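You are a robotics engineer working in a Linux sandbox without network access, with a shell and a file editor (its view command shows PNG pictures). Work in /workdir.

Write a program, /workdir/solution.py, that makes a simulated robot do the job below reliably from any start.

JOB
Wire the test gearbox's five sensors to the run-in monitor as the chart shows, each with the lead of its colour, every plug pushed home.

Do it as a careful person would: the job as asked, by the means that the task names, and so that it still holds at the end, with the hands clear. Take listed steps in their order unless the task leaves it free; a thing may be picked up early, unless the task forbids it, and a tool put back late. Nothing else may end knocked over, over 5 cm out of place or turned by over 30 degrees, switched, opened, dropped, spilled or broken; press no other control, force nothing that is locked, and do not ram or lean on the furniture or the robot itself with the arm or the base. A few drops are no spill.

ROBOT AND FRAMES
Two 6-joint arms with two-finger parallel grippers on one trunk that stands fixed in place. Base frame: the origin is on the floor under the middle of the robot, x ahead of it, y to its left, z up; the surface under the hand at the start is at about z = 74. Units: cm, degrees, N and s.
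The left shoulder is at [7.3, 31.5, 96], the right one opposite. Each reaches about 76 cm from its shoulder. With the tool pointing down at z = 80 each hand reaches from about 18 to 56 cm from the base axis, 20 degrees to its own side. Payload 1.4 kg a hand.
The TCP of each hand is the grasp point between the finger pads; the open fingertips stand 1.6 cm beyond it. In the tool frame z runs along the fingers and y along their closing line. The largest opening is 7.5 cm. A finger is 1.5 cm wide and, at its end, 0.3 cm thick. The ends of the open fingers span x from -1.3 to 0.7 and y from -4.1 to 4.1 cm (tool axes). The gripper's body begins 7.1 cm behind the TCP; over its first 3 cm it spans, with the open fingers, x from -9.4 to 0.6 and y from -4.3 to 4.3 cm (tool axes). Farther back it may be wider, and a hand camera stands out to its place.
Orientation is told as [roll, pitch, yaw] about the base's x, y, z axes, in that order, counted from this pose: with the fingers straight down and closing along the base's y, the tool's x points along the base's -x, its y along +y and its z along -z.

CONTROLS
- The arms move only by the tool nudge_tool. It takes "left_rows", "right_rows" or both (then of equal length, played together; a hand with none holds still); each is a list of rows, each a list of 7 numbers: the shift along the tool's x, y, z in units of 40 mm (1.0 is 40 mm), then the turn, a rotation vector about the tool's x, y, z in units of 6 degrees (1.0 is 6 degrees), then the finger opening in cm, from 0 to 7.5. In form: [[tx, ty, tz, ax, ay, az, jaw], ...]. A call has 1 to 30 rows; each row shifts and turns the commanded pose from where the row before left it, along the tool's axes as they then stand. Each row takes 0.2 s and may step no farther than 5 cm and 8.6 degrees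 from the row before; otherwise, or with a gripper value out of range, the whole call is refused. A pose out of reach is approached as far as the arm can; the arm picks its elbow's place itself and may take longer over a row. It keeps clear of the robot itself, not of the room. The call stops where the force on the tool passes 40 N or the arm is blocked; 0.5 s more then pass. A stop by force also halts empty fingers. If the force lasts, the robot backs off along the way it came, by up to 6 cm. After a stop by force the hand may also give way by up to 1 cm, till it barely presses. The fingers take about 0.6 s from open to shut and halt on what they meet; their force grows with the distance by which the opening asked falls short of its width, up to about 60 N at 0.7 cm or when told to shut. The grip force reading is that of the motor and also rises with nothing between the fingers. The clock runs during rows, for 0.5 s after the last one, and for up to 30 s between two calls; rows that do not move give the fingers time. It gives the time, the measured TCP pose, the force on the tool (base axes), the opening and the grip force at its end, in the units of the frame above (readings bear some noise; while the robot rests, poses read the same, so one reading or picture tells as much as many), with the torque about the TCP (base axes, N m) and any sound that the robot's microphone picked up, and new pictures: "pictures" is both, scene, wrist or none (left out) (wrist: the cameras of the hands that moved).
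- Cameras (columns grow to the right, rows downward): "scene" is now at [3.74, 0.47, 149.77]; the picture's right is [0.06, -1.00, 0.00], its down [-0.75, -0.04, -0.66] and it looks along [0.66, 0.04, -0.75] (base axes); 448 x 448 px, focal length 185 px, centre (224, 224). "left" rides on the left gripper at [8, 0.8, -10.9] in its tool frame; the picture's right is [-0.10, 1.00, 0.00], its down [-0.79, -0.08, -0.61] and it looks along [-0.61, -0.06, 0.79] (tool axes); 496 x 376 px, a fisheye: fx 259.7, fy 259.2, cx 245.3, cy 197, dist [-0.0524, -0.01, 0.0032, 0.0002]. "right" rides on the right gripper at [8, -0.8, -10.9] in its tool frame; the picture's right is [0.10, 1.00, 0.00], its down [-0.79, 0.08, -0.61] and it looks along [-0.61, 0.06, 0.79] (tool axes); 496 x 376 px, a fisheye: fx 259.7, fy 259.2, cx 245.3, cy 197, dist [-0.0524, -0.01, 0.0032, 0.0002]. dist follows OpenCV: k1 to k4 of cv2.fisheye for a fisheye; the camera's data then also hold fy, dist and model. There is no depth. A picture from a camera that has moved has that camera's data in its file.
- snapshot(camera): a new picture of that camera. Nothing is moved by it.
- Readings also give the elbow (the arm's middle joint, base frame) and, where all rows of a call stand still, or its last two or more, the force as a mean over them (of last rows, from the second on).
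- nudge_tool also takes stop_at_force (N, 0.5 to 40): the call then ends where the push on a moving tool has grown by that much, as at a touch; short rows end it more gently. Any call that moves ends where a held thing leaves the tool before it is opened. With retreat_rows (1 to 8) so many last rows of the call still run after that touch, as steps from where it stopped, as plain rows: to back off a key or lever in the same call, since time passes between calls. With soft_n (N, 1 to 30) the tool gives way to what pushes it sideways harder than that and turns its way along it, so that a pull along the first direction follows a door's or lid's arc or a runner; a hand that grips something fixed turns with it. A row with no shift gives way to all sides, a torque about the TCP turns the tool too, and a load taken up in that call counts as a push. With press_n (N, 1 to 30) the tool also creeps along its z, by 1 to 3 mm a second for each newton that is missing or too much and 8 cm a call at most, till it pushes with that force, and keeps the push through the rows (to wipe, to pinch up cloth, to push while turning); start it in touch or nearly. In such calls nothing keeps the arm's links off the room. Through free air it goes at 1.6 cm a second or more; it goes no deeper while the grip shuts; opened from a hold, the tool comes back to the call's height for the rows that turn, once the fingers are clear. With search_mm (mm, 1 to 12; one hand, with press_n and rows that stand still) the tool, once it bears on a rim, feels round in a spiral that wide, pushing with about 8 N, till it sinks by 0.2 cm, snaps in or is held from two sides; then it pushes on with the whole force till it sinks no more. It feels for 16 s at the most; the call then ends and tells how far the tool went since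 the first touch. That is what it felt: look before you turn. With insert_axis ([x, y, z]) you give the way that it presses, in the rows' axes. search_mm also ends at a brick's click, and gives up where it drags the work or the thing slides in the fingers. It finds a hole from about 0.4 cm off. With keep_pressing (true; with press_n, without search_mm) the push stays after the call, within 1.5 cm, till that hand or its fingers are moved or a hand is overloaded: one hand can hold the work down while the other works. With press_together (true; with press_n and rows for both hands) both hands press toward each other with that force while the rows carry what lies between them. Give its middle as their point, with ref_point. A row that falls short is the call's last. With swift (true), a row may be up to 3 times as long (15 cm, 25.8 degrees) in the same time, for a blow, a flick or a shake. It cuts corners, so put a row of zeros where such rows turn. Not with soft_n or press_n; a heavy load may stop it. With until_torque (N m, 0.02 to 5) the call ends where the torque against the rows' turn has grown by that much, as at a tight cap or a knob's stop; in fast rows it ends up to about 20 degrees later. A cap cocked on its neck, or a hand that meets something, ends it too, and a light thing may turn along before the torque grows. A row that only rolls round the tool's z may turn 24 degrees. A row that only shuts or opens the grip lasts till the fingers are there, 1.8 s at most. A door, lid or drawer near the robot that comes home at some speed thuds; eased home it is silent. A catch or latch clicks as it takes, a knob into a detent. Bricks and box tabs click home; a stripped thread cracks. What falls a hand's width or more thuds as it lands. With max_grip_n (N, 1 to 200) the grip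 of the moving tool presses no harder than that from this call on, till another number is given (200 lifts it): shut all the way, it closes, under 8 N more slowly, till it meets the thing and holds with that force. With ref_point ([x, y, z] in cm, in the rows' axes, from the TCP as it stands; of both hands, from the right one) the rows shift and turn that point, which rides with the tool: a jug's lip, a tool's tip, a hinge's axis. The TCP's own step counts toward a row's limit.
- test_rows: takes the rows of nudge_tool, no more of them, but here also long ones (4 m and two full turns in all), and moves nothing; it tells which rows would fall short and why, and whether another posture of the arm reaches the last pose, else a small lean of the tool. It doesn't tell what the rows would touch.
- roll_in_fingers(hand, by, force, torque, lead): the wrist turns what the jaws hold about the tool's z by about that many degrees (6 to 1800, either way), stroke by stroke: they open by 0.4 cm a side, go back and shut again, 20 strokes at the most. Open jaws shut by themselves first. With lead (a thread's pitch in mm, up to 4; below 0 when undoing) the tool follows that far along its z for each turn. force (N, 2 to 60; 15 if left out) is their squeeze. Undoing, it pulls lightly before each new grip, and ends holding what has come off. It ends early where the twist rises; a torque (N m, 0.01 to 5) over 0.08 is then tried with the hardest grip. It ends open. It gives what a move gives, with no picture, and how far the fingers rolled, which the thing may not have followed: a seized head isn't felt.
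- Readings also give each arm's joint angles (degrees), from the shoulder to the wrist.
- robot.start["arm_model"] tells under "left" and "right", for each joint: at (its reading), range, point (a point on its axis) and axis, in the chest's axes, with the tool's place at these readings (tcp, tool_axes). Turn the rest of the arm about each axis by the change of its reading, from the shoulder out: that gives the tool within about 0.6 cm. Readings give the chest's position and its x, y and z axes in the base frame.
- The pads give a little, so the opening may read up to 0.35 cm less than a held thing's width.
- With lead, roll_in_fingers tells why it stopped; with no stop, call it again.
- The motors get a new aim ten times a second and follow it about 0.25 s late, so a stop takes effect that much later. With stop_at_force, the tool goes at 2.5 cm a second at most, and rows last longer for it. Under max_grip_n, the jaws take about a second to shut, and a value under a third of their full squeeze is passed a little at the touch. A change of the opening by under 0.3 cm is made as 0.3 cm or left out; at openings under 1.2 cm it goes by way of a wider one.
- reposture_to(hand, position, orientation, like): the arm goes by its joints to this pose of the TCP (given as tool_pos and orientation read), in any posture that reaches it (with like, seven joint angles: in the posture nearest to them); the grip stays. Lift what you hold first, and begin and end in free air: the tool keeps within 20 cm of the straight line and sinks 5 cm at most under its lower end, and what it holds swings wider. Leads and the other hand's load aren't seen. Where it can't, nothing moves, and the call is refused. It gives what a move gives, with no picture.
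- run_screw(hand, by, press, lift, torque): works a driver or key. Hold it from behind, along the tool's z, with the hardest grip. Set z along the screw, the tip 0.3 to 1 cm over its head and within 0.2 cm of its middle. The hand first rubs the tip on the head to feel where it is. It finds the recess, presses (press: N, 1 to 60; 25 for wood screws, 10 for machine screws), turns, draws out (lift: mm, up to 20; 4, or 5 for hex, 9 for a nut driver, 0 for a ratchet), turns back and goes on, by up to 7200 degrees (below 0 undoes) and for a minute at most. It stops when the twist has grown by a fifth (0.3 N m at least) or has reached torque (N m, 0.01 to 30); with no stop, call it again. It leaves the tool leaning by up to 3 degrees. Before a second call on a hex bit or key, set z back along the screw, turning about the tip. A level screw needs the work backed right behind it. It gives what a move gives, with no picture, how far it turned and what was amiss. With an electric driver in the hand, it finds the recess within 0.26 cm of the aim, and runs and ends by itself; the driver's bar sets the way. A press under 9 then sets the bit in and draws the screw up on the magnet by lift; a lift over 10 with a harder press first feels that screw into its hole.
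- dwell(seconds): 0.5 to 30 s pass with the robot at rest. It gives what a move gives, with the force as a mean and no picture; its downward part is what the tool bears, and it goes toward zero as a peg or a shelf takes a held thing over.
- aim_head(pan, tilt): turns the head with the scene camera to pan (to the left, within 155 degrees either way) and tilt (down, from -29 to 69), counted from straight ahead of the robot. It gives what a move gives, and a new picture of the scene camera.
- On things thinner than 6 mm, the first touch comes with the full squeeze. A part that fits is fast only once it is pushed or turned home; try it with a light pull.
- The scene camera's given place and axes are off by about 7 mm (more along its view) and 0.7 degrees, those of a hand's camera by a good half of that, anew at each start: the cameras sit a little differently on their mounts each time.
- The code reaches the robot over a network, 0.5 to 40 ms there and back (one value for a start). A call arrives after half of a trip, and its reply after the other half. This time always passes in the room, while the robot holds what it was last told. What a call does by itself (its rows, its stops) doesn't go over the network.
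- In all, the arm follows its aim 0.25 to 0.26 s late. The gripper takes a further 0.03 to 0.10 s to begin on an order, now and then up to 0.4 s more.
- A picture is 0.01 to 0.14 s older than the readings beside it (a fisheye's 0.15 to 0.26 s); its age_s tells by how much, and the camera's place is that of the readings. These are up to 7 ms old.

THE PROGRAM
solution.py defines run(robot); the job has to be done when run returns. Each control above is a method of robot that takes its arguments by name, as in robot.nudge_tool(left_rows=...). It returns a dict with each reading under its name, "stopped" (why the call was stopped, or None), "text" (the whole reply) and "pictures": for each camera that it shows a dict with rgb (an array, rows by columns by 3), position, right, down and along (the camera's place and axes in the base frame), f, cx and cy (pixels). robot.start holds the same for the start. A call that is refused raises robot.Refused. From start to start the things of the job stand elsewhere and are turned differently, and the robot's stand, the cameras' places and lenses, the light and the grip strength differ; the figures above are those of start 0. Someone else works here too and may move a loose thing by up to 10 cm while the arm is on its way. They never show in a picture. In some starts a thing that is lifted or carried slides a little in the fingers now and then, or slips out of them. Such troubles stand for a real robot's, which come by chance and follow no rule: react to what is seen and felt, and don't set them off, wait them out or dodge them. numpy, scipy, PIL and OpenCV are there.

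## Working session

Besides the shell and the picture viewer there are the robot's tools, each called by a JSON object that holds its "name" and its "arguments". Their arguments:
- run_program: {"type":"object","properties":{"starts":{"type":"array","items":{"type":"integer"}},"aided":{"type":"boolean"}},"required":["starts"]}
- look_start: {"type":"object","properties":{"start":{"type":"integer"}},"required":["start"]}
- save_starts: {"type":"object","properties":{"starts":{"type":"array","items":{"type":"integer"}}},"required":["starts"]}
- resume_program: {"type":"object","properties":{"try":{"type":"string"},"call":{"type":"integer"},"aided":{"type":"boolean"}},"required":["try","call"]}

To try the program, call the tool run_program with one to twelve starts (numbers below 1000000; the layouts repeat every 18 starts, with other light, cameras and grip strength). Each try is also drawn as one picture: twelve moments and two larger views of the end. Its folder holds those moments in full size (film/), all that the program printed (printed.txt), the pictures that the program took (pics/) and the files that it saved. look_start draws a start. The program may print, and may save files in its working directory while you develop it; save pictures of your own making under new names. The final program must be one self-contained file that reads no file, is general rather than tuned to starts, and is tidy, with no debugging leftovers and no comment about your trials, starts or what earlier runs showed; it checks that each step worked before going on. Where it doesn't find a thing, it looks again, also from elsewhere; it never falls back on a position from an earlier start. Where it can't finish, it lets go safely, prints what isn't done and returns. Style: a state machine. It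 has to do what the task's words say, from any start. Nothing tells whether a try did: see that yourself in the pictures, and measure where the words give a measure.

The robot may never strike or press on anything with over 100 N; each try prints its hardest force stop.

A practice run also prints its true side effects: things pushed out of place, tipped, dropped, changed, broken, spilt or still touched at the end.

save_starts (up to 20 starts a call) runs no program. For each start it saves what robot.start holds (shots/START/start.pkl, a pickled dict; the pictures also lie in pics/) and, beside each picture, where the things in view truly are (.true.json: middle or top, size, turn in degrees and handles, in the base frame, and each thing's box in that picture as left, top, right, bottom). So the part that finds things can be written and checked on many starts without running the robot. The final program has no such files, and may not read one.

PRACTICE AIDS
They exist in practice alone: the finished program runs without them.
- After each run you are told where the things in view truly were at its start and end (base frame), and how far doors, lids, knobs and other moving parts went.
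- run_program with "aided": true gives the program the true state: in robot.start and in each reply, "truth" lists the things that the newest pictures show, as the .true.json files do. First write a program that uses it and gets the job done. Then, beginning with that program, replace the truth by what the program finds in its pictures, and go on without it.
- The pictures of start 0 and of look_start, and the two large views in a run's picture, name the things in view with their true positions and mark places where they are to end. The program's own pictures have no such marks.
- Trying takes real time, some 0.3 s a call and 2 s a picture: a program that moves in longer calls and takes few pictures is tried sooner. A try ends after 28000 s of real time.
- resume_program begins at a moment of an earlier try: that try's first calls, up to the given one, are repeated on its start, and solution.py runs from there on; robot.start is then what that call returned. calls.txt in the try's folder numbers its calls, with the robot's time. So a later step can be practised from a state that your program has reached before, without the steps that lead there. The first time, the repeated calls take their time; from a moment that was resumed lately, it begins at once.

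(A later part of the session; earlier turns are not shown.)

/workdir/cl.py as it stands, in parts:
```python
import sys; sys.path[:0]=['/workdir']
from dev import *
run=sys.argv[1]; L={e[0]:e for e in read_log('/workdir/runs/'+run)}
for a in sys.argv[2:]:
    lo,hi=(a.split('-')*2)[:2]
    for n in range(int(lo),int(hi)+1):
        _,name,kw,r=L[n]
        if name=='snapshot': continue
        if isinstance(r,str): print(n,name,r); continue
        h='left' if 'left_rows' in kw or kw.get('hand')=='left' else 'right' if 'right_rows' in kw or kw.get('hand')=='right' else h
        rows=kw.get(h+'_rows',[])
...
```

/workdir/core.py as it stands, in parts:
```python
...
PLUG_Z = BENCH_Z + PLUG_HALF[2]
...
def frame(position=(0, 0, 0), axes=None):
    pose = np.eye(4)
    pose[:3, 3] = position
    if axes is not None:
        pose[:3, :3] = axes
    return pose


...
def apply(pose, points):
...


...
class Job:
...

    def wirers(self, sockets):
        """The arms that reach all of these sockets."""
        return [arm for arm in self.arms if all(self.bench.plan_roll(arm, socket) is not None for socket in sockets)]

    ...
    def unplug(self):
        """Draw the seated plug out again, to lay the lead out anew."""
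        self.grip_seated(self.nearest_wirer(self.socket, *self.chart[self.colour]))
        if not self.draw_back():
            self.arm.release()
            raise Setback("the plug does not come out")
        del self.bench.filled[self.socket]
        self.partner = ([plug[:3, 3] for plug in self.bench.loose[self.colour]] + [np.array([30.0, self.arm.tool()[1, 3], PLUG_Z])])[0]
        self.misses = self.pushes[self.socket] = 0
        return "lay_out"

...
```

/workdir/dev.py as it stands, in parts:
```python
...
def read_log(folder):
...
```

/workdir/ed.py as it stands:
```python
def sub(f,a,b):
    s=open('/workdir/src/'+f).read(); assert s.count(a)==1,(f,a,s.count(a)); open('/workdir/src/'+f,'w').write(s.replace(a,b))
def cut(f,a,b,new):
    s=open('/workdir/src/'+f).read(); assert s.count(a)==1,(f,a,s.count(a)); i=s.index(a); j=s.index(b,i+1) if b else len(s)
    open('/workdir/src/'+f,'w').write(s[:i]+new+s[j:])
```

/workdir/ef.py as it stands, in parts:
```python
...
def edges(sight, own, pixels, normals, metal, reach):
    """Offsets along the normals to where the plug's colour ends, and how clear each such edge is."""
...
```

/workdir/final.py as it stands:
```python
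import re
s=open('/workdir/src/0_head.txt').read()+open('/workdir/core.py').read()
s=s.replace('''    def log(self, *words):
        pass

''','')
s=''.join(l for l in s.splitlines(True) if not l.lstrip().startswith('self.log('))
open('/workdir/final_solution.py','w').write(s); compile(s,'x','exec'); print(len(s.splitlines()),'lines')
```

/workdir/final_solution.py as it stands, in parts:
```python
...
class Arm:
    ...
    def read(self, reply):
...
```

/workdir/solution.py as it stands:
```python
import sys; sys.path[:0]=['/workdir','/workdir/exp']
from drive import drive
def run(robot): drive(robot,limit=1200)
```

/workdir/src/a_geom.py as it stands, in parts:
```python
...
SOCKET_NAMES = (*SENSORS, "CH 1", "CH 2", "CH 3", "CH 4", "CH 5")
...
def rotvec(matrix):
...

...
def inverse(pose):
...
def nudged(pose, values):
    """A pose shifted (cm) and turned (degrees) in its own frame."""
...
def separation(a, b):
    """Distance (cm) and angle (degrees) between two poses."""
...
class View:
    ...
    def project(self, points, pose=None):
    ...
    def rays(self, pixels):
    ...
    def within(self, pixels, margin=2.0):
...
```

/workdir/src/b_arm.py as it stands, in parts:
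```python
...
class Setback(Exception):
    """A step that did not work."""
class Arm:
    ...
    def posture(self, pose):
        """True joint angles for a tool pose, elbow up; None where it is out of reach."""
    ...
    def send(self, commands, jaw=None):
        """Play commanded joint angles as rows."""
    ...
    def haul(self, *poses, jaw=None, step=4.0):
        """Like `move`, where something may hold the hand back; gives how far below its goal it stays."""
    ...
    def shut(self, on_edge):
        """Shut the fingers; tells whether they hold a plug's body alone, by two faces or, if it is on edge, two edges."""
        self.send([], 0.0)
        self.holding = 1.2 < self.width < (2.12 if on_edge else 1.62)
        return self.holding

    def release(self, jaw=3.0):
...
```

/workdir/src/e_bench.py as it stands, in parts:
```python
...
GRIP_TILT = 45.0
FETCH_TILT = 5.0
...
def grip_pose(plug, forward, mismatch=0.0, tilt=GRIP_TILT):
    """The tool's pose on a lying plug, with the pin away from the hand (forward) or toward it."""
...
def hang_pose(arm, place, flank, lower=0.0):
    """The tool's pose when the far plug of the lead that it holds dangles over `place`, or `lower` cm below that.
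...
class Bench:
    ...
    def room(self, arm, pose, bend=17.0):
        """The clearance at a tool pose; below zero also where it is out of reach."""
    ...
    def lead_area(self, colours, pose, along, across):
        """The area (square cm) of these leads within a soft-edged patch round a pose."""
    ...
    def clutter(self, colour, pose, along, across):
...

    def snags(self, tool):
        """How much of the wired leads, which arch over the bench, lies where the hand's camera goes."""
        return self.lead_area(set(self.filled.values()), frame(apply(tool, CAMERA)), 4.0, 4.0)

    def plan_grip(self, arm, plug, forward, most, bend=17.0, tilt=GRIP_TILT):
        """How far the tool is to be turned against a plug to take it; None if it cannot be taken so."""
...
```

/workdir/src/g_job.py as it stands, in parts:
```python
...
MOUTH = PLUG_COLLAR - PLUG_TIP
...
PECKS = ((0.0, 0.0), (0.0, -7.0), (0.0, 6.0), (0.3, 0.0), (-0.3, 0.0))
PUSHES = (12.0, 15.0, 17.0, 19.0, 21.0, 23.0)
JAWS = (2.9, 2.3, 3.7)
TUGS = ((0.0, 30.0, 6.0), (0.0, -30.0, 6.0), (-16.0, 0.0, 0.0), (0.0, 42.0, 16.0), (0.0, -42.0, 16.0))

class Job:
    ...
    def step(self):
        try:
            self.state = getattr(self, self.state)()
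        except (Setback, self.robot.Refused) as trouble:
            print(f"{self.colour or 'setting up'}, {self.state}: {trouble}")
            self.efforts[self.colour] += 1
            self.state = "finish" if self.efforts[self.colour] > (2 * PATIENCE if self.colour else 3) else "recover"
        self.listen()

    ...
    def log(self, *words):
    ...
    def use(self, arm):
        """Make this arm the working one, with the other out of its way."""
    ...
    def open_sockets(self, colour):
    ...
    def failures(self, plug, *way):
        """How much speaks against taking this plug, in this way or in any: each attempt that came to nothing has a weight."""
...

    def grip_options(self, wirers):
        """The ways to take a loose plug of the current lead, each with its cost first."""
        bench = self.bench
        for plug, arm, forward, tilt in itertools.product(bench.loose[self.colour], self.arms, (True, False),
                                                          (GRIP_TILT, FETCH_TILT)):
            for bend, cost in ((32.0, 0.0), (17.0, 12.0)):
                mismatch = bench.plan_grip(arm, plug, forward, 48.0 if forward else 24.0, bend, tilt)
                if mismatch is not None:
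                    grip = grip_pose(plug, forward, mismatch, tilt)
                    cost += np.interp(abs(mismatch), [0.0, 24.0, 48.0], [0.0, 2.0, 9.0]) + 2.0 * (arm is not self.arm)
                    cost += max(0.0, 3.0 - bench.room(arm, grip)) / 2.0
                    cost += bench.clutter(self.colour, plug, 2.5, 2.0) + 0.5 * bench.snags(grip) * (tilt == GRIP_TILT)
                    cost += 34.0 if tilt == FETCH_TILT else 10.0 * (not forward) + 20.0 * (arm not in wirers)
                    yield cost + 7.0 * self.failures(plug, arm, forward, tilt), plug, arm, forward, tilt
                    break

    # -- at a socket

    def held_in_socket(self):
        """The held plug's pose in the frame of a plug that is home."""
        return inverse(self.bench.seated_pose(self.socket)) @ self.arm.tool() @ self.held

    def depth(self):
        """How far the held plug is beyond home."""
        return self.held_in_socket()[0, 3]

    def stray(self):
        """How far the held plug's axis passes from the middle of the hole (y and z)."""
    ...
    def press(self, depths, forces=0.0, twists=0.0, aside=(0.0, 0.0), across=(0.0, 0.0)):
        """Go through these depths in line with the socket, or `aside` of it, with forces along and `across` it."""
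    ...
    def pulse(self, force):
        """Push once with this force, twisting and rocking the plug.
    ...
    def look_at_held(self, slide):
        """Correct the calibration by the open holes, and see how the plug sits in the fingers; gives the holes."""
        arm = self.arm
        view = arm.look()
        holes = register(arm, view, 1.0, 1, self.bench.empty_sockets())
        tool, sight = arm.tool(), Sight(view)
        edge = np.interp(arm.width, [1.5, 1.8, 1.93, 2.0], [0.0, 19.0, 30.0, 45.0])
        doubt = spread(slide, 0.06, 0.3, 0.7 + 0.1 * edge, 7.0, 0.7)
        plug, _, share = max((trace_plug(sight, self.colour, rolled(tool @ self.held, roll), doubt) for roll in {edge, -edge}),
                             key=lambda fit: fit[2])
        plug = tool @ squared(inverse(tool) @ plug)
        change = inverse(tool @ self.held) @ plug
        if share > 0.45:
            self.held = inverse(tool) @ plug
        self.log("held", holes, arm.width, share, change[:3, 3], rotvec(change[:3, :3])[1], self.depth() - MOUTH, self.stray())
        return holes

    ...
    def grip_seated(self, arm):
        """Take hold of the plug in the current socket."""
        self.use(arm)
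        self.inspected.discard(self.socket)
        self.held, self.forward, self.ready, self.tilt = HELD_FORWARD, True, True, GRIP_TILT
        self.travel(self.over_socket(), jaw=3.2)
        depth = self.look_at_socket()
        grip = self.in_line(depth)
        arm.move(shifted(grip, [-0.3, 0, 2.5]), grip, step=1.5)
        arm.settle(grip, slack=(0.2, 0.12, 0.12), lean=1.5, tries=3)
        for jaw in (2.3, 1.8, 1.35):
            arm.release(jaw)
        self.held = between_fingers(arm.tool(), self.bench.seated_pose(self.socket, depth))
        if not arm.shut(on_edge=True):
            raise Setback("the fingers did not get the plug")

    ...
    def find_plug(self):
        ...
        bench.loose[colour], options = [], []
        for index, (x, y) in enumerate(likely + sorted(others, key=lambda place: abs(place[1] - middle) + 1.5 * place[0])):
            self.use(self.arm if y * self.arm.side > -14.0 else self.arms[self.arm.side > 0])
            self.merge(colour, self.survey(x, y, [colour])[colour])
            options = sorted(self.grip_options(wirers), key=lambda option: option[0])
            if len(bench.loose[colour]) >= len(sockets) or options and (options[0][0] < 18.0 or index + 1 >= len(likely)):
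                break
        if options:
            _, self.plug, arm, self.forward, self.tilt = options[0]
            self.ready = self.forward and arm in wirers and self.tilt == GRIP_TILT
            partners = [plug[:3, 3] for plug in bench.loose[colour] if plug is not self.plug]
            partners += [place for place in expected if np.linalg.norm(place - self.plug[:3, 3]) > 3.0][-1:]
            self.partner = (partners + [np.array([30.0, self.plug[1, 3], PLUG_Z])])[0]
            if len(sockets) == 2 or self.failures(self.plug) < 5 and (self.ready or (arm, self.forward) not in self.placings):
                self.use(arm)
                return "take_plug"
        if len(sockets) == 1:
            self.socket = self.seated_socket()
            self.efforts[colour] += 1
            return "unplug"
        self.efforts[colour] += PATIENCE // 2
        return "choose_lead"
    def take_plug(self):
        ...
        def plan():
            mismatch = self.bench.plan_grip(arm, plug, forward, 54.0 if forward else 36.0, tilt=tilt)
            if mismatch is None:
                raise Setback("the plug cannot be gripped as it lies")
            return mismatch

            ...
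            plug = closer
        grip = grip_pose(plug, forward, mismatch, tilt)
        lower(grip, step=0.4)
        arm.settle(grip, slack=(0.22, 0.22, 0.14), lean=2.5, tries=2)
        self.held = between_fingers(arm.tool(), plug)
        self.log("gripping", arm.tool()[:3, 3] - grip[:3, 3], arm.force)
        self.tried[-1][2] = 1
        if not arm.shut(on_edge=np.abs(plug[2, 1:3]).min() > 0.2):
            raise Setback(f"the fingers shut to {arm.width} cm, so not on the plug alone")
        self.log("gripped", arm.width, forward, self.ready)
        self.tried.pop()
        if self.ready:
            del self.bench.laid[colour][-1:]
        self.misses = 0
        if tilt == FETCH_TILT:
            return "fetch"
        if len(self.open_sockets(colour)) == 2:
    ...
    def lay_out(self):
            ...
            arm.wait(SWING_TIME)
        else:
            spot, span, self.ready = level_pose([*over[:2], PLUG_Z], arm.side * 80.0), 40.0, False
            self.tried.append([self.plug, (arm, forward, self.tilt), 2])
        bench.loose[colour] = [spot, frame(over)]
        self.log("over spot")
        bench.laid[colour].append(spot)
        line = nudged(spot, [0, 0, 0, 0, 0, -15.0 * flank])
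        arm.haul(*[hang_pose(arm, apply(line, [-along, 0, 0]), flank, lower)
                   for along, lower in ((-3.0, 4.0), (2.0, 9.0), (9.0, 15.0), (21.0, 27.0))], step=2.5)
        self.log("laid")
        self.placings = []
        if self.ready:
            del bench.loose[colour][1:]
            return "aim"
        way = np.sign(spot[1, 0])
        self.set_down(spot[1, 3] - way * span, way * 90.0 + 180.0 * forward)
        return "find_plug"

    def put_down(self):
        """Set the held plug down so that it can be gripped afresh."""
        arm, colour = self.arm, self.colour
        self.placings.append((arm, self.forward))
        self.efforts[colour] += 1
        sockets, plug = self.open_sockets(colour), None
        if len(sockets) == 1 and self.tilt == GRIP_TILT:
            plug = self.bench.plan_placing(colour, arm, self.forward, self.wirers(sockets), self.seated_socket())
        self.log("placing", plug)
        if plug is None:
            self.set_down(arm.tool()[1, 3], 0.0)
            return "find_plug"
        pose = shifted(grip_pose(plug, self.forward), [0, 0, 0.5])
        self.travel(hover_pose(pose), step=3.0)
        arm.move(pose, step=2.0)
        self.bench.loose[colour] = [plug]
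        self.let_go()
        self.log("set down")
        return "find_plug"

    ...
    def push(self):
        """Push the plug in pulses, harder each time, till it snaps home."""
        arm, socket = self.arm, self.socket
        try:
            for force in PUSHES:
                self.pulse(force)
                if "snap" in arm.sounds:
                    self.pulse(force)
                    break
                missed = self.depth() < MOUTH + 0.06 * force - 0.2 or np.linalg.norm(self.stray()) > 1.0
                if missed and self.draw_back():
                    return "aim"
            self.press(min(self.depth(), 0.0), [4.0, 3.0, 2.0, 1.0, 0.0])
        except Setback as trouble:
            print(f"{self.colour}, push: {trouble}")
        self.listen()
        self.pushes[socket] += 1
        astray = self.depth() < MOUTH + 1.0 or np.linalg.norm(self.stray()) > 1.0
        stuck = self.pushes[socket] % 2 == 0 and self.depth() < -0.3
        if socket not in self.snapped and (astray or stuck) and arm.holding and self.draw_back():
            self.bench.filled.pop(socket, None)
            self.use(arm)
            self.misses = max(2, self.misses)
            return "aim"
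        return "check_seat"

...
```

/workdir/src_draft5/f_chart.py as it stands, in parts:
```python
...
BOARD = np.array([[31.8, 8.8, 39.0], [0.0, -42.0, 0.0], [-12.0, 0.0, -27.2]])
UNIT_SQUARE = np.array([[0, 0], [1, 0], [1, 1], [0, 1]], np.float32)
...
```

View /workdir/v/m.png

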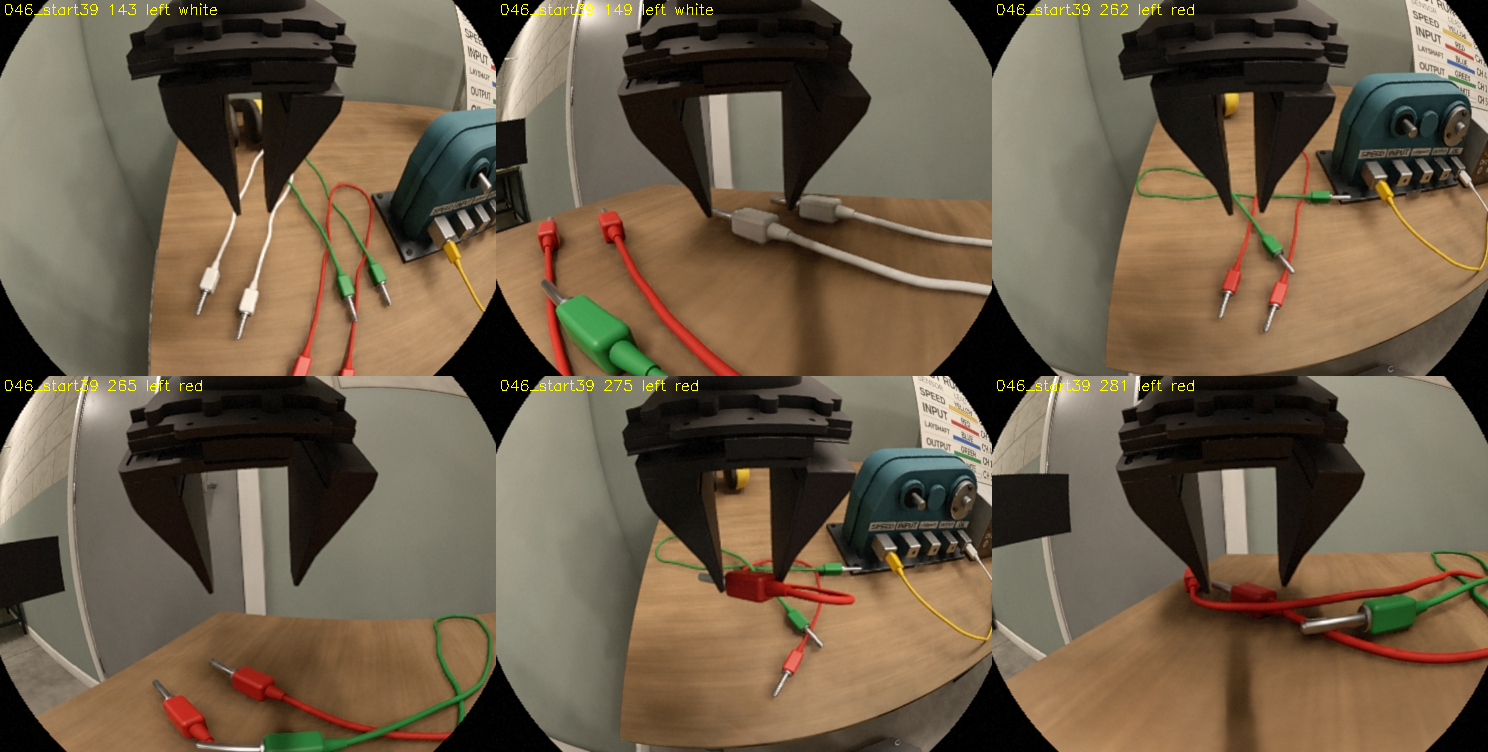

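```bash
cd /workdir && cat > ev16.py <<'E'
import sys,glob; sys.path[:0]=['/workdir']
from dev import *
# displacement of other loose leads in each lift
for pre in sys.argv[1:]:
  N=0
  for run in sorted(glob.glob(f'runs/{pre}_start*')):
    T={}
    for n,name,kw,r in read_log(run):
        if isinstance(r,dict) and r.get('truth'): T[n]={c:[np.array(t['centre']) for t in r['truth'] if t['name']==c+' plug'] for c in('yellow','red','blue','green','white')}
    col=None
    for l in open(run+'/dev.txt'):
        w=l.split()
        if w[1]=='lead': col=w[2]
        if w[1]=='gripped': fw=w[3][0]
        if w[1]=='spot': n0=int(w[0])
        if w[1]=='laid':
            n1=int(w[0]); N+=1
            a,b=T.get(n0),T.get(n1)
            if not a or not b: continue
            for c in a:
                if c==col or len(a[c])<2 or len(b[c])<2: continue
                d=max(np.linalg.norm(p-q) for p,q in zip(a[c],b[c]))
                if d>6: print(run[5:],n0,col,fw,'moves',c,round(d),[p.round().tolist() for p in a[c]],'->',[p.round().tolist() for p in b[c]])
  print(pre,N,'lifts')
E
python ev16.py 046 043 040; python - <<'E'
import glob
for run in sorted(glob.glob('/workdir/runs/046_start*')):
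    L=[l.split() for l in open(run+'/dev.txt')]
    for i,w in enumerate(L):
        if w[1]=='gripping':
            hv=[x for x in L[:i] if x[1]=='hover'][-1]
            if abs(float(hv[4]))>=30:
                nx=[x for x in L[i:] if x[1] in('held','gripping') and x is not w][:1]
                print(run[14:],w[0],hv[2],hv[4],hv[5],'|',' '.join(L[i+1][1:9])[:50],'|',' '.join(nx[0][3:11]) if nx and nx[0][1]=='held' else '')
E
```

```text
046_start37 150 yellow F moves blue 11 [[47.0, -48.0, 75.0], [48.0, -51.0, 75.0]] -> [[46.0, -36.0, 75.0], [48.0, -51.0, 75.0]]
046_start39 284 red T moves green 84 [[42.0, 37.0, 75.0], [49.0, 29.0, 75.0]] -> [[34.0, 46.0, 1.0], [10.0, 22.0, 1.0]]
046_start50 235 white T moves red 9 [[50.0, 48.0, 75.0], [48.0, 44.0, 75.0]] -> [[45.0, 40.0, 75.0], [48.0, 43.0, 75.0]]
046_start53 67 green F moves red 11 [[34.0, 50.0, 75.0], [34.0, 45.0, 75.0]] -> [[36.0, 39.0, 75.0], [34.0, 39.0, 75.0]]
046 101 lifts
043_start21 583 red F moves green 13 [[46.0, 32.0, 75.0], [50.0, 28.0, 75.0]] -> [[35.0, 34.0, 75.0], [38.0, 33.0, 75.0]]
043_start24 215 green F moves yellow 8 [[36.0, -22.0, 75.0], [33.0, -26.0, 75.0]] -> [[39.0, -18.0, 75.0], [38.0, -19.0, 75.0]]
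043_start24 774 white F moves red 9 [[46.0, 49.0, 75.0], [47.0, 46.0, 75.0]] -> [[40.0, 55.0, 75.0], [47.0, 45.0, 75.0]]
043 170 lifts
040_start1 430 white F moves red 6 [[43.0, 50.0, 75.0], [42.0, 45.0, 75.0]] -> [[40.0, 56.0, 75.0], [42.0, 45.0, 75.0]]
040_start12 257 yellow F moves blue 7 [[39.0, -41.0, 75.0], [41.0, -45.0, 75.0]] -> [[38.0, -34.0, 75.0], [46.0, -44.0, 75.0]]
040_start14 321 white T moves red 9 [[50.0, 48.0, 75.0], [48.0, 44.0, 75.0]] -> [[45.0, 41.0, 75.0], [48.0, 43.0, 75.0]]
040 140 lifts
046_start37 317 <32.9,50.1,74.75,165> -36.00 True | gripped 1.39 True True | 1.36 0.63 [-0.02 0.01 -0.09] 0.86 -2.10 [
046_start39 150 <48.6,47.9,74.75,157> -42.00 True | gripped 1.36 True False | 
046_start39 269 <39.6,43.9,74.75,158> -42.00 True | !! red, take_plug: the fingers shut to 2.87 | 
046_start39 283 <37.1,39.7,74.75,139> -36.00 True | gripped 1.39 True True | 1.36 0.59 [ 0.78 -0.03 0.15] 8.77 -1.31
046_start39 396 <42.6,-52.2,74.75,-158> 42.00 True | gripped 1.39 True True | 1.36 0.88 [ 0.62 0.02 -0.2 ] -2.28
046_start41 137 <38.4,26.7,74.75,122> -36.00 True | gripped 1.38 True True | 1.38 0.76 [ 0.46 -0.01 -0.03] -1.03 -1.88
046_start41 271 <44.6,-48.9,74.75,-166> 48.00 True | !! blue, take_plug: the fingers shut to 2.89 | 
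046_start41 346 <42.2,53.8,74.75,177> -48.00 True | !! white, take_plug: the fingers shut to 3.02 | 
046_start42 450 <54.1,-45.2,74.75,-145> 48.00 True | !! blue, take_plug: the fingers shut to 0.09 | 
046_start45 166 <41.2,-16.9,74.75,-110> 30.00 True | gripped 1.39 True True | 1.37 0.75 [0.4 0.01 0.01] -1.54 -1.92 [
046_start45 200 <33.9,21.2,74.75,100> -30.00 True | gripped 1.41 True True | 1.41 0.73 [ 0.16 -0.02 0.01] -4.55 -1.92
046_start46 240 <43.7,-45.1,74.75,-144> 30.00 True | gripped 1.38 True True | 1.38 0.81 [ 0.49 -0.04 -0.16] -0.46 -1.75
046_start46 302 <38.6,54.3,74.75,173> -42.00 True | gripped 1.38 True True | 1.38 0.40 [0.5 0.03 0.12] 0.15 -2.46 [
046_start47 234 <32.9,52.5,74.75,173> -48.00 True | gripped 1.39 True True | 1.37 0.73 [ 0.25 0.01 -0.02] -0.17 -2.01
046_start47 294 <47.4,56.1,74.75,161> -42.00 True | gripped 1.40 True True | 1.39 0.28 [ 0.55 -0.02 0.17] 0.02 -2.16
046_start48 236 <39.8,50.4,74.75,165> -42.00 True | gripped 1.38 True True | 1.38 0.62 [0.36 0.02 0.15] -0.71 -1.76 [
046_start48 300 <36.6,56.4,74.75,174> -42.00 True | gripped 1.38 True True | 1.38 0.51 [ 0.33 0. -0.02] -0.04 -1.86
046_start48 387 <41.8,-46.6,74.75,-151> 36.00 True | gripped 1.38 True True | 1.38 0.85 [ 0.69 0.04 -0.11] -1.53 -1.73
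046_start50 316 <49.6,-48.1,74.75,-157> 48.00 True | gripped 1.37 True True | 1.37 0.72 [0.69 0.02 0.14] -1.14 -1.52 [-0.18
046_start52 126 <33.3,43.8,74.75,6> 30.00 True | gripped 1.40 True True | 1.40 0.81 [-0.46 0. 0.04] 1.22 -2.53 [
046_start53 170 <40.5,-16.8,74.75,-114> 30.00 True | gripped 1.40 True True | 1.36 0.78 [-0.15 -0.02 0.07] 0.67 -2.37 [
046_start53 202 <35.9,27.2,74.75,110> -30.00 True | gripped 1.38 True True | 1.36 0.77 [-0.64 -0.03 -0.21] -4.12 -2.73 [
046_start53 349 <40.2,-53.3,74.75,-166> 42.00 True | gripped 1.40 True True | 1.38 0.41 [ 0.15 -0.01 -0.15] -3.25 -1.17
```

```bash
cd /workdir && grep -n 'seat 4\|seat 9' runs/046_start51/dev.txt | cut -c1-200; awk '/lead white/{f=1} f&&/pushed|seat|gripped/' runs/046_start51/dev.txt | head -24 | cut -c1-170; echo; awk '$1>=158 && $1<=186' runs/046_start41/dev.txt | cut -c1-200; python cl.py 046_start41 165-171 | cut -c1-200;  awk '$1>=372 && $1<=385' runs/046_start47/dev.txt | cut -c1-200; awk '$1>=388 && $1<=400' runs/046_start45/dev.txt | cut -c1-200
```

```text
139:282 seat 4 [6,2,1] -0.17 0.81 0.91  T [51.3, -42.6, 74.7]/-27/90 [47.8, 1.0, 79.0]/0/90
156:311 seat 9 [8,6] -0.01 0.94 0.95  T [48.0, -28.8, 79.0]/0/90 [47.8, 1.0, 79.0]/0/90
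254:482 seat 9 [] -0.05 0.98 0.96  T [48.0, -28.8, 79.0]/0/90 [47.8, 1.0, 79.0]/0/90
259:498 seat 4 [] -0.38 0.80 0.92  T [48.0, -28.8, 79.0]/0/90 [47.8, 1.0, 79.0]/0/90
231 gripped 1.41 False False
257 gripped 1.38 True True
271 pushed 12.00 -1.98 [0.39 0.02] [-0.9 -2.3 -2.1] 
272 pushed 15.00 -1.49 [0.23 0.06] [-4.3 -2.6 -0.5] 
273 pushed 17.00 -0.66 [0.2  0.18] [ 1.6 -1.4 -4.1] 
274 pushed 19.00 -0.49 [0.02 0.15] [-5.4 -2.8  0.1] 
275 pushed 21.00 -0.47 [0.04 0.1 ] [-6.7 -3.3  1.1] 
276 pushed 23.00 -0.44 [0.   0.08] [-7.3 -3.9  2.9] snap
277 pushed 23.00 -0.39 [-0.05  0.09] [-7.5 -4.2  2.4] snap
282 seat 4 [6,2,1] -0.17 0.81 0.91  T [51.3, -42.6, 74.7]/-27/90 [47.8, 1.0, 79.0]/0/90
293 gripped 1.41 True True
302 pushed 12.00 -1.51 [0.03 0.18] [ 5.1 -0.1 -6.2] 
303 pushed 15.00 -0.98 [0.04 0.17] [ 0.8 -1.  -4.2] 
304 pushed 17.00 -0.43 [0.06 0.18] [-0.2 -1.2 -2.7] 
305 pushed 19.00 -0.24 [0.02 0.17] [-3.  -0.3 -1. ] snap
306 pushed 19.00 -0.23 [0.01 0.18] [-5.9 -1.1 -1.5] snap
311 seat 9 [8,6] -0.01 0.94 0.95  T [48.0, -28.8, 79.0]/0/90 [47.8, 1.0, 79.0]/0/90
323 gripped 1.38 False False
344 gripped 1.38 True True
358 pushed 12.00 -2.21 [-0.39  0.04] [-3.7  5.4 -0.3] 
359 pushed 15.00 -1.64 [-0.1   0.17] [-4.5  5.5 -0.5] 
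360 pushed 17.00 -0.80 [-0.2   0.19] [-2.2  3.1 -1. ] snap
361 pushed 17.00 -0.60 [-0.13  0.16] [-6.3  5.7  1.1] snap
366 seat 6 [8] -0.07 0.98 1.00  T [48.0, -13.2, 79.0]/-180/91

159 survey -9.62 -26.16 {yellow:[<38.7,-24.8,74.75,-175>,<39.2,-29.6,74.75,-175>]}
162 hover <39.2,-29.5,74.75,-175> 0.75 0.00 False 45.00 right
162 above <39.0,-29.5,74.69,-174> -1.71 -0.10 0.86
165 low <38.9,-29.5,74.58,-174> -0.73 0.76  T [36.6, -24.0, 74.7]/-174/90 [37.2, -28.7, 74.7]/-174/90
167 gripping [-0.01 -0.02  0.07] [ 0.2 -0.4  0.3]
168 gripped 1.38 False False
168 spot <38.5,-19.7,74.75,-83> None 0.84
169 !! yellow, lay_out: the plug slipped out
175 survey -9.42 -21.17 {yellow:[<38.8,-24.4,74.75,-175>,<36.5,-26.2,74.75,167>]}
180 hover <37.3,-26.8,74.75,167> 0.63 -12.00 False 45.00 left
180 above <36.5,-26.4,75.08,165> 0.03 -2.65 0.80
183 low <36.6,-26.4,75.05,166> 1.47 0.65  T [36.6, -24.0, 74.7]/-173/90 [34.5, -25.2, 74.7]/-193/89
186 gripping [ 0.23 -0.66  0.71] [-0.5 -1.2  2.7]
166 nudge_tool right 8 rows [39.14, -28.59, 76.15] [0.6, -46.9, 6.9] F [-0.1, -0.6, 2.8] w 2.94 g 0.0   [  0.  23.   0. 156. -46.  85.  -4.]
167 nudge_tool right 3 rows [38.87, -28.34, 76.06] [1.6, -46.6, 6.9] F [0.2, -0.4, 0.3] w 2.94 g 0.1   [  0.  23.   0. 156. -46.  84.  -4.]
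168 nudge_tool right 2 rows [38.86, -28.32, 76.06] [1.7, -46.6, 6.8] F [0.9, -0.6, 1.0] w 1.38 g 58.1   [  0.  23.   0. 156. -46.  84.  -4.]
169 nudge_tool right 19 rows [38.85, -28.1, 86.08] [-2.6, -47.6, 12.3] F [-1.0, 0.1, -1.5] w 0.0 g 41.2  stopped in row 8 (right hand): the held thing left the tool; [  2.  -6.   0. 151. -13.  85.  -7
170 nudge_tool right 2 rows [38.81, -28.13, 86.03] [-2.5, -47.4, 12.3] F [-1.1, 0.1, 0.1] w 2.91 g 0.0   [  2.  -6.   0. 151. -13.  84.  -7.]
171 nudge_tool right 3 rows [37.46, -28.16, 86.59] [-2.6, -47.9, 12.3] F [1.9, -0.3, -0.2] w 2.91 g 0.1   [  2. -11.   0. 154. -11.  85.  -7.]
373 gripping [-0.   -0.06  0.03] [-0.8  1.   2.1]
374 gripped 1.39 False False
374 spot <45.7,-39.9,74.75,-64> None 0.22
376 hung -0.08  T [48.6, -51.1, 82.6]/-258/8 [35.7, -49.0, 140.2]/-26/96
378 over spot
378 !! blue, lay_out: a pose is out of reach
378 spot <36.1,-36.2,74.75,-87> None 2.30
380 hung -0.37  T [43.0, -49.6, 82.0]/-256/4 [35.4, -49.4, 140.5]/-27/96
382 over spot
383 laid  T [37.4, -39.4, 74.7]/-183/90 [28.0, -24.1, 112.7]/-73/112
388 low <43.2,-48.9,74.48,-173> -0.19 0.79  T [40.9, -43.6, 74.7]/-173/90 [41.5, -48.4, 74.7]/-173/90
389 gripping [-0.03 -0.15  0.11] [-1.5  2.5  1.8]
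390 gripped 1.39 False False
390 spot <45.9,-41.1,74.75,-66> None 0.39
392 hung 0.30  T [49.5, -48.3, 82.2]/-254/8 [35.8, -47.6, 139.8]/-29/97
394 over spot
394 !! blue, lay_out: a pose is out of reach
394 spot <36.3,-45.0,74.75,-89> None 2.25
396 hung 0.06  T [42.5, -45.3, 81.6]/-250/2 [35.8, -47.6, 140.0]/-28/97
398 over spot
399 laid  T [35.9, -49.1, 74.7]/-201/90 [26.0, -31.5, 113.0]/-91/112
```

```bash
cd /workdir && cat > /tmp/p.py <<'E'
from ed import *
g='g_job.py'; e='e_bench.py'; b='b_arm.py'
sub(g,"PUSHES = (12.0, 15.0, 17.0, 19.0, 21.0, 23.0)","PUSHES = (12.0, 15.0, 17.0, 19.0, 21.0, 23.0, 25.0)")
sub(g,'''                if "snap" in arm.sounds:
                    self.pulse(force)''','''                if "snap" in arm.sounds:
                    self.pulse(force + 2.5)''')
cut(g,"    def grip_options(self, wirers):","    # -- at a socket",'''    def grip_options(self, wirers):
        """The ways to take a loose plug of the current lead, each with its cost first.

        Only a forward grip by an arm that reaches the sockets can be plugged in; any other serves to lay the plug better.
        """
        bench, colour = self.bench, self.colour
        for plug, *way in itertools.product(bench.loose[colour], self.arms, (True, False), (GRIP_TILT, FETCH_TILT)):
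            arm, forward, tilt = way
            ready = forward and arm in wirers and tilt == GRIP_TILT
            if not ready and len(self.open_sockets(colour)) == 1 and (way in self.placings or len(self.placings) >= 2):
                continue
            for bend, cost in ((32.0, 0.0), (17.0, 12.0)):
                mismatch = bench.plan_grip(arm, plug, forward, 48.0 if ready else 24.0, bend, tilt)
                if mismatch is not None:
                    grip = grip_pose(plug, forward, mismatch, tilt)
                    cost += np.interp(abs(mismatch), [0.0, 24.0, 30.0, 36.0, 48.0], [0.0, 2.0, 5.0, 12.0, 18.0])
                    cost += max(0.0, 3.0 - bench.room(arm, grip)) / 2.0 + 2.0 * (arm is not self.arm)
                    cost += bench.clutter(colour, plug, 2.5, 2.0) + 7.0 * self.failures(plug, *way)
                    if tilt == FETCH_TILT:
                        cost += 36.0
                    else:
                        cost += 0.5 * bench.snags(grip) + 20.0 * (arm not in wirers)
                        cost += 4.0 * bench.burden(colour, plug) if forward else 10.0 + min(3.0 * len(bench.laid[colour]), 9.0)
                    yield cost, plug, ready, way
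                    break

''')
sub(e,'''    def snags(self, tool):''','''    def burden(self, colour, plug):
        """How much of other loose leads may lie across the lead behind this plug, to be swung off the bench with it."""
        loose = set(COLOURS) - {colour, *self.filled.values()}
        return 0.0 if self.laid[colour] else self.lead_area(loose, plug @ frame([-10.0, 0, 0]), 9.0, 2.5)

    def snags(self, tool):''')
sub(g,'''            _, self.plug, arm, self.forward, self.tilt = options[0]
            self.ready = self.forward and arm in wirers and self.tilt == GRIP_TILT
''','''            _, self.plug, self.ready, (arm, self.forward, self.tilt) = options[0]
''')
sub(g,"if len(sockets) == 2 or self.failures(self.plug) < 5 and (self.ready or (arm, self.forward) not in self.placings):","if len(sockets) == 2 or self.failures(self.plug) < 5:")
sub(g,"mismatch = self.bench.plan_grip(arm, plug, forward, 54.0 if forward else 36.0, tilt=tilt)","mismatch = self.bench.plan_grip(arm, plug, forward, 54.0 if self.ready else 36.0, tilt=tilt)")
sub(g,"        self.placings.append((arm, self.forward))\n","        self.placings.append([arm, self.forward, self.tilt])\n")
sub(g,'''        self.efforts[self.colour] += 1
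        tool = arm.tool()
        way = np.array(''','''        self.placings.append([arm, self.forward, self.tilt])
        self.efforts[self.colour] += 1
        tool = arm.tool()
        way = np.array(''')
sub(g,'''            raise Setback(f"the fingers shut to {arm.width} cm, so not on the plug alone")''','''            raise Setback("the fingers did not shut on the plug alone")''')
sub(b,'''        """Shut the fingers; tells whether they hold a plug's body alone, by two faces or, if it is on edge, two edges."""
        self.send([], 0.0)
        self.holding = 1.2 < self.width < (2.12 if on_edge else 1.62)
''','''        """Shut the fingers on a plug's body alone, by two faces or, if it is on edge, two edges; else open them again."""
        jaw = self.jaw
        self.send([], 0.0)
        self.holding = 1.2 < self.width < (2.12 if on_edge else 1.62)
        if not self.holding:
            self.release(max(jaw, self.width + 1.2))
''')
sub(g,'''        arm.haul(*[hang_pose(arm, apply(line, [-along, 0, 0]), flank, lower)
                   for along, lower in ((-3.0, 4.0), (2.0, 9.0), (9.0, 15.0), (21.0, 27.0))], step=2.5)
''','''        poses = [hang_pose(arm, apply(line, [-along, 0, 0]), flank, lower) for along, lower in LAYING]
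        arm.haul(*[pose for pose in poses if arm.posture(pose) is not None], step=2.5)
''')
sub(g,"TUGS = (","LAYING = ((-3.0, 4.0), (2.0, 9.0), (9.0, 15.0), (15.0, 21.0), (21.0, 27.0))\nTUGS = (")
sub(g,'''        self.use(arm)
        return "put_down" if arm.holding else "find_plug"
''','''        self.use(arm)
        if not arm.holding:
            return "find_plug"
        if self.stretched and len(self.open_sockets(self.colour)) == 2:
            self.stretched = self.ready = False
            self.partner = self.bench.loose[self.colour][0][:3, 3]
            return "lay_out"
        return "put_down"
''')
E
PYTHONPATH=. python /tmp/p.py; grep -n 'def recover' -A 28 src/g_job.py | head -5; grep -n 'tried' src/g_job.py
```

```text
680:    def recover(self):
681-        """After a setback: get the hand clear and its command in step, and take up the lead again."""
682-        arm = self.arm
683-        if self.colour is None:
684-            return "read_chart"
29:        self.tried = []
179:        return sum(weight for old, old_way, weight in self.tried if way in ((), old_way) and separation(plug, old)[0] < 3.0)
451:        self.tried.append([plug, (arm, forward, tilt), 2])
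461:                self.tried[-1][2] = 3
490:        self.tried[-1][2] = 1
494:        self.tried.pop()
548:            self.tried.append([self.plug, (arm, forward, self.tilt), 2])
```

```bash
cd /workdir && cat > /tmp/p.py <<'E'
from ed import *
g='g_job.py'
sub(g,'''        if self.stretched and len(self.open_sockets(self.colour)) == 2:
            self.stretched = self.ready = False
            self.partner = self.bench.loose[self.colour][0][:3, 3]
            return "lay_out"
''','''        if self.ready and len(self.open_sockets(self.colour)) == 2:
            self.ready, self.partner = False, self.far_end()
            return "lay_out"
''')
sub(g,'''        self.partner = ([plug[:3, 3] for plug in self.bench.loose[self.colour]] + [np.array([30.0, self.arm.tool()[1, 3], PLUG_Z])])[0]
''','''        self.partner = self.far_end()
''')
sub(g,'''    def wirers(self, sockets):''','''    def far_end(self):
        """Where the other plug of the held lead should be: as last seen, or else over the bench's edge."""
        plugs = self.bench.loose[self.colour]
        return plugs[-1][:3, 3] if plugs else np.array([30.0, self.arm.tool()[1, 3], PLUG_Z])

    def wirers(self, sockets):''')
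sub(g,'''        """After a setback: get the hand clear and its command in step, and take up the lead again."""''',
'''        """After a setback: get the hand clear and its command in step, and take up the lead again.

        A held lead with both ends loose is laid out before it is let go, for its far end may hang off the bench.
        """''')
sub(g,"self.tried.append([plug, (arm, forward, tilt), 2])","self.tried.append([plug, (arm, forward, tilt), 2])")
E
PYTHONPATH=. python /tmp/p.py; ./build.sh; sed -n '/def find_plug/,/def take_plug/p' src/g_job.py; python -m pyflakes core.py 2>/dev/null | head
```

```text
    def find_plug(self):
        """Look for the lead's loose plugs, first where they should be, and choose one and a grip for it."""
        colour, bench = self.colour, self.bench
        sockets = self.open_sockets(colour)
        if not sockets or self.efforts[colour] >= PATIENCE:
            return "choose_lead"
        wirers = self.wirers(sockets)
        expected = [plug[:3, 3] for plug in bench.loose[colour]]
        likely = [np.clip(bench.local(place)[:2], [-11.0, -46.0], [4.0, 56.0]) for place in expected]
        others = [(-10.0, y) for y in np.arange(-44.0, 53.0, 16.0)] + [(x, y) for x in (4.0, 16.0) for y in (50.0, -40.0)]
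        middle = likely[0][1] if likely else SOCKET_Y[sockets[0]]
        bench.loose[colour], options = [], []
        for index, (x, y) in enumerate(likely + sorted(others, key=lambda place: abs(place[1] - middle) + 1.5 * place[0])):
            self.use(self.arm if y * self.arm.side > -14.0 else self.arms[self.arm.side > 0])
            self.merge(colour, self.survey(x, y, [colour])[colour])
            options = sorted(self.grip_options(wirers), key=lambda option: option[0])
            if len(bench.loose[colour]) >= len(sockets) or options and (options[0][0] < 18.0 or index + 1 >= len(likely)):
                break
        if options:
            _, self.plug, self.ready, (arm, self.forward, self.tilt) = options[0]
            partners = [plug[:3, 3] for plug in bench.loose[colour] if plug is not self.plug]
            partners += [place for place in expected if np.linalg.norm(place - self.plug[:3, 3]) > 3.0][-1:]
            self.partner = (partners + [np.array([30.0, self.plug[1, 3], PLUG_Z])])[0]
            if len(sockets) == 2 or self.failures(self.plug) < 5:
                self.use(arm)
                return "take_plug"
        if len(sockets) == 1:
            self.socket = self.seated_socket()
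            self.efforts[colour] += 1
            return "unplug"
        self.efforts[colour] += PATIENCE // 2
        return "choose_lead"

    def take_plug(self):
```

```bash
cd /workdir && python final.py && cp final_solution.py solution.py && python - <<'E'
import ast,re,collections
s=open('/workdir/solution.py').read()
t=ast.parse(s)
names=collections.Counter(re.findall(r'[A-Za-z_]\w*',s))
defs=[n.name for n in ast.walk(t) if isinstance(n,(ast.FunctionDef,ast.ClassDef))]+[x.id for n in t.body if isinstance(n,ast.Assign) for y in n.targets for x in ast.walk(y) if isinstance(x,ast.Name)]
print('once:',[d for d in defs if names[d]<2])
for f in ast.walk(t):
    if isinstance(f,ast.FunctionDef):
        st={x.id for x in ast.walk(f) if isinstance(x,ast.Name) and isinstance(x.ctx,ast.Store)}|{a.arg for a in f.args.args}
        ld={x.id for x in ast.walk(f) if isinstance(x,ast.Name) and isinstance(x.ctx,ast.Load)}
        u=st-ld-{'_','self'}
        if u: print(f.name,u)
print(max(len(l) for l in s.splitlines()), sum(len(l)>130 for l in s.splitlines()))
E
sed -n 1,45p solution.py
```

```text
1992 lines
once: ['hit']
look_at_held {'change'}
139 4
"""Wire the test gearbox's five sensors to the run-in monitor as the chart shows.

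The head camera reads the chart and places the test stand.  The hand cameras then calibrate each arm
on the row of sockets, and keep doing so while it works.  For each lead, a hand lifts one plug till the
other dangles and lays that where it can be gripped from behind; each plug is then aimed by sight, slid
into its hole, twisted and pushed till it snaps, and looked at.  `Job` is the state machine.
"""
import itertools

import cv2
import numpy as np
from scipy import ndimage
from scipy.spatial.transform import Rotation

HANDS = ("left", "right")
COLOURS = ("yellow", "red", "blue", "green", "white")
SENSORS = ("SPEED", "INPUT", "LAYSHAFT", "OUTPUT", "OIL")
SOCKET_NAMES = (*SENSORS, "CH 1", "CH 2", "CH 3", "CH 4", "CH 5")

# The test stand (cm), in its own frame: origin on the bench under the CH 1 jack, x into the
# panels, y to the left.  Sockets 0-4 are the gearbox's sensors, 5-9 the monitor's channels.
BENCH_Z = 74.0
SOCKET_HEIGHT = 5.0
SOCKET_Y = np.array([30.8, 25.6, 20.2, 14.6, 9.0, 0.0, -5.2, -10.4, -15.6, -20.8])

# A plug (cm), in its own frame: origin in the middle of the body, x along the pin, z up.
PLUG_HALF = np.array([1.4, 0.75, 0.75])
PLUG_COLLAR = 1.6
PLUG_TIP = 4.6
PLUG_Z = BENCH_Z + PLUG_HALF[2]

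# In the tool frame: the corner of a fingertip that the hand's camera sees (y is beyond half the opening), and the camera.
FINGERTIP = np.array([0.55, 0.1, 1.55])
CAMERA = np.array([8.0, 0.0, -10.9])


# ---------------------------------------------------------------- geometry

def rot(vector):
    """Rotation matrix of a rotation vector in degrees."""
    return cv2.Rodrigues(np.radians(np.asarray(vector, float)))[0]


def rotvec(matrix):
    return Rotation.from_matrix(matrix).as_rotvec(degrees=True)
```

```bash
cd /workdir && grep -n 'def hit' -B1 -A8 src/*.py; awk 'length>130{print FILENAME": "FNR": "$0}' src/*.py; grep -n '\.hit(' *.py exp/*.py | head -3
```

```text
src/a_geom.py-168-
src/a_geom.py:169:    def hit(self, pixels, point, normal):
src/a_geom.py-170-        """Where the rays of these pixels meet a plane."""
src/a_geom.py-171-        rays, eye = self.rays(pixels), self.pose[:3, 3]
src/a_geom.py-172-        return eye + rays * (np.dot(np.asarray(point) - eye, normal) / (rays @ normal))[..., None]
src/a_geom.py-173-
src/a_geom.py-174-    def within(self, pixels, margin=2.0):
src/a_geom.py-175-        height, width = self.rgb.shape[:2]
src/a_geom.py-176-        inside = ((pixels >= margin) & (pixels <= np.array([width, height]) - 1 - margin)).all(-1)
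src/a_geom.py-177-        if self.fisheye is not None:
src/e_bench.py: 192:                 cost += sum(1.0 + 2.0 * np.exp(-(separation(old, spot)[0] / 9.0) ** 2) for old in self.laid[colour] if old[1, 0] * way > 0)
src/f_chart.py: 37:             return (view.project(apply(stand, BOARD[0] + UNIT_SQUARE @ BOARD[1:]), nudged(view.pose, values[3:])) - corners).ravel()
src/g_job.py: 277:             self.press(np.interp(rows, [1, 9], [self.depth(), MOUTH - 2.0]), np.interp(rows, [0, 2, 3, 6], [0.0, -force, -force, 0.0]),
src/g_job.py: 736:             undone += [f"the {colour} lead is not home in {SOCKET_NAMES[socket]}" for socket in sockets if socket not in self.home]
```

```bash
cd /workdir && grep -n 'def rays' -B1 -A12 src/a_geom.py; grep -n 'rays(' src/*.py; sed -n 30,40p src/f_chart.py
```

```text
158-
159:    def rays(self, pixels):
160-        flat = (np.asarray(pixels, float) - self.centre) / self.focal
161-        radius = np.maximum(np.hypot(flat[..., 0], flat[..., 1]), 1e-9)
162-        angle = np.arctan(radius)
163-        if self.fisheye is not None:
164-            for _ in range(6):
165-                angle = radius / self._stretch(angle)
166-        local = np.concatenate([flat * (np.sin(angle) / radius)[..., None], np.cos(angle)[..., None]], -1)
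167-        return local @ self.pose[:3, :3].T
168-
169-    def hit(self, pixels, point, normal):
170-        """Where the rays of these pixels meet a plane."""
171-        rays, eye = self.rays(pixels), self.pose[:3, 3]
src/a_geom.py:159:    def rays(self, pixels):
src/a_geom.py:171:        rays, eye = self.rays(pixels), self.pose[:3, 3]

def find_board(view):
    """The stand's x, y and heading with a square-on picture of its chart, in a list; empty if it is not in full view."""
    found = []
    for corners in bright_quadrangles(view.rgb):
        def residual(values):
            stand = level_pose([*values[:2], BENCH_Z], values[2])
            return (view.project(apply(stand, BOARD[0] + UNIT_SQUARE @ BOARD[1:]), nudged(view.pose, values[3:])) - corners).ravel()

        start = np.r_[50.0, np.zeros(8)]
        values, _ = least_squares(residual, start, np.linalg.inv(spread(20.0, 20.0, 8.0, *[0.7] * 6)))
```

```bash
cd /workdir && cat > /tmp/p.py <<'E'
from ed import *
cut('a_geom.py',"    def rays(self, pixels):","    def within(self","")
sub('f_chart.py',"            return (view.project(apply(stand, BOARD[0] + UNIT_SQUARE @ BOARD[1:]), nudged(view.pose, values[3:])) - corners).ravel()",
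"            board = apply(stand, BOARD[0] + UNIT_SQUARE @ BOARD[1:])\n            return (view.project(board, nudged(view.pose, values[3:])) - corners).ravel()")
sub('e_bench.py',"                cost += sum(1.0 + 2.0 * np.exp(-(separation(old, spot)[0] / 9.0) ** 2) for old in self.laid[colour] if old[1, 0] * way > 0)\n",
"                cost += sum(1.0 + 2.0 * np.exp(-(separation(old, spot)[0] / 9.0) ** 2)\n                            for old in self.laid[colour] if old[1, 0] * way > 0)\n")
sub('g_job.py',"self.press(np.interp(rows, [1, 9], [self.depth(), MOUTH - 2.0]), np.interp(rows, [0, 2, 3, 6], [0.0, -force, -force, 0.0]),\n",
"self.press(np.interp(rows, [1, 9], [self.depth(), MOUTH - 2.0]),\n                       np.interp(rows, [0, 2, 3, 6], [0.0, -force, -force, 0.0]),\n")
sub('g_job.py','''            undone += [f"the {colour} lead is not home in {SOCKET_NAMES[socket]}" for socket in sockets if socket not in self.home]''',
'''            undone += [f"the {colour} lead is not home in {SOCKET_NAMES[socket]}" for socket in sockets
                       if socket not in self.home]''')
sub('g_job.py',"        change = inverse(tool @ self.held) @ plug\n","        self.log(\"held\", holes, arm.width, share, (inverse(tool @ self.held) @ plug)[:3, 3], rotvec((inverse(tool @ self.held) @ plug)[:3, :3])[1], self.depth() - MOUTH, self.stray())\n")
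sub('g_job.py','''        self.log("held", holes, arm.width, share, change[:3, 3], rotvec(change[:3, :3])[1], self.depth() - MOUTH, self.stray())
''','')
E
PYTHONPATH=. python /tmp/p.py; ./build.sh; python final.py; cp final_solution.py solution.py; cp -r src src_draft6
```

```text
1980 lines
```

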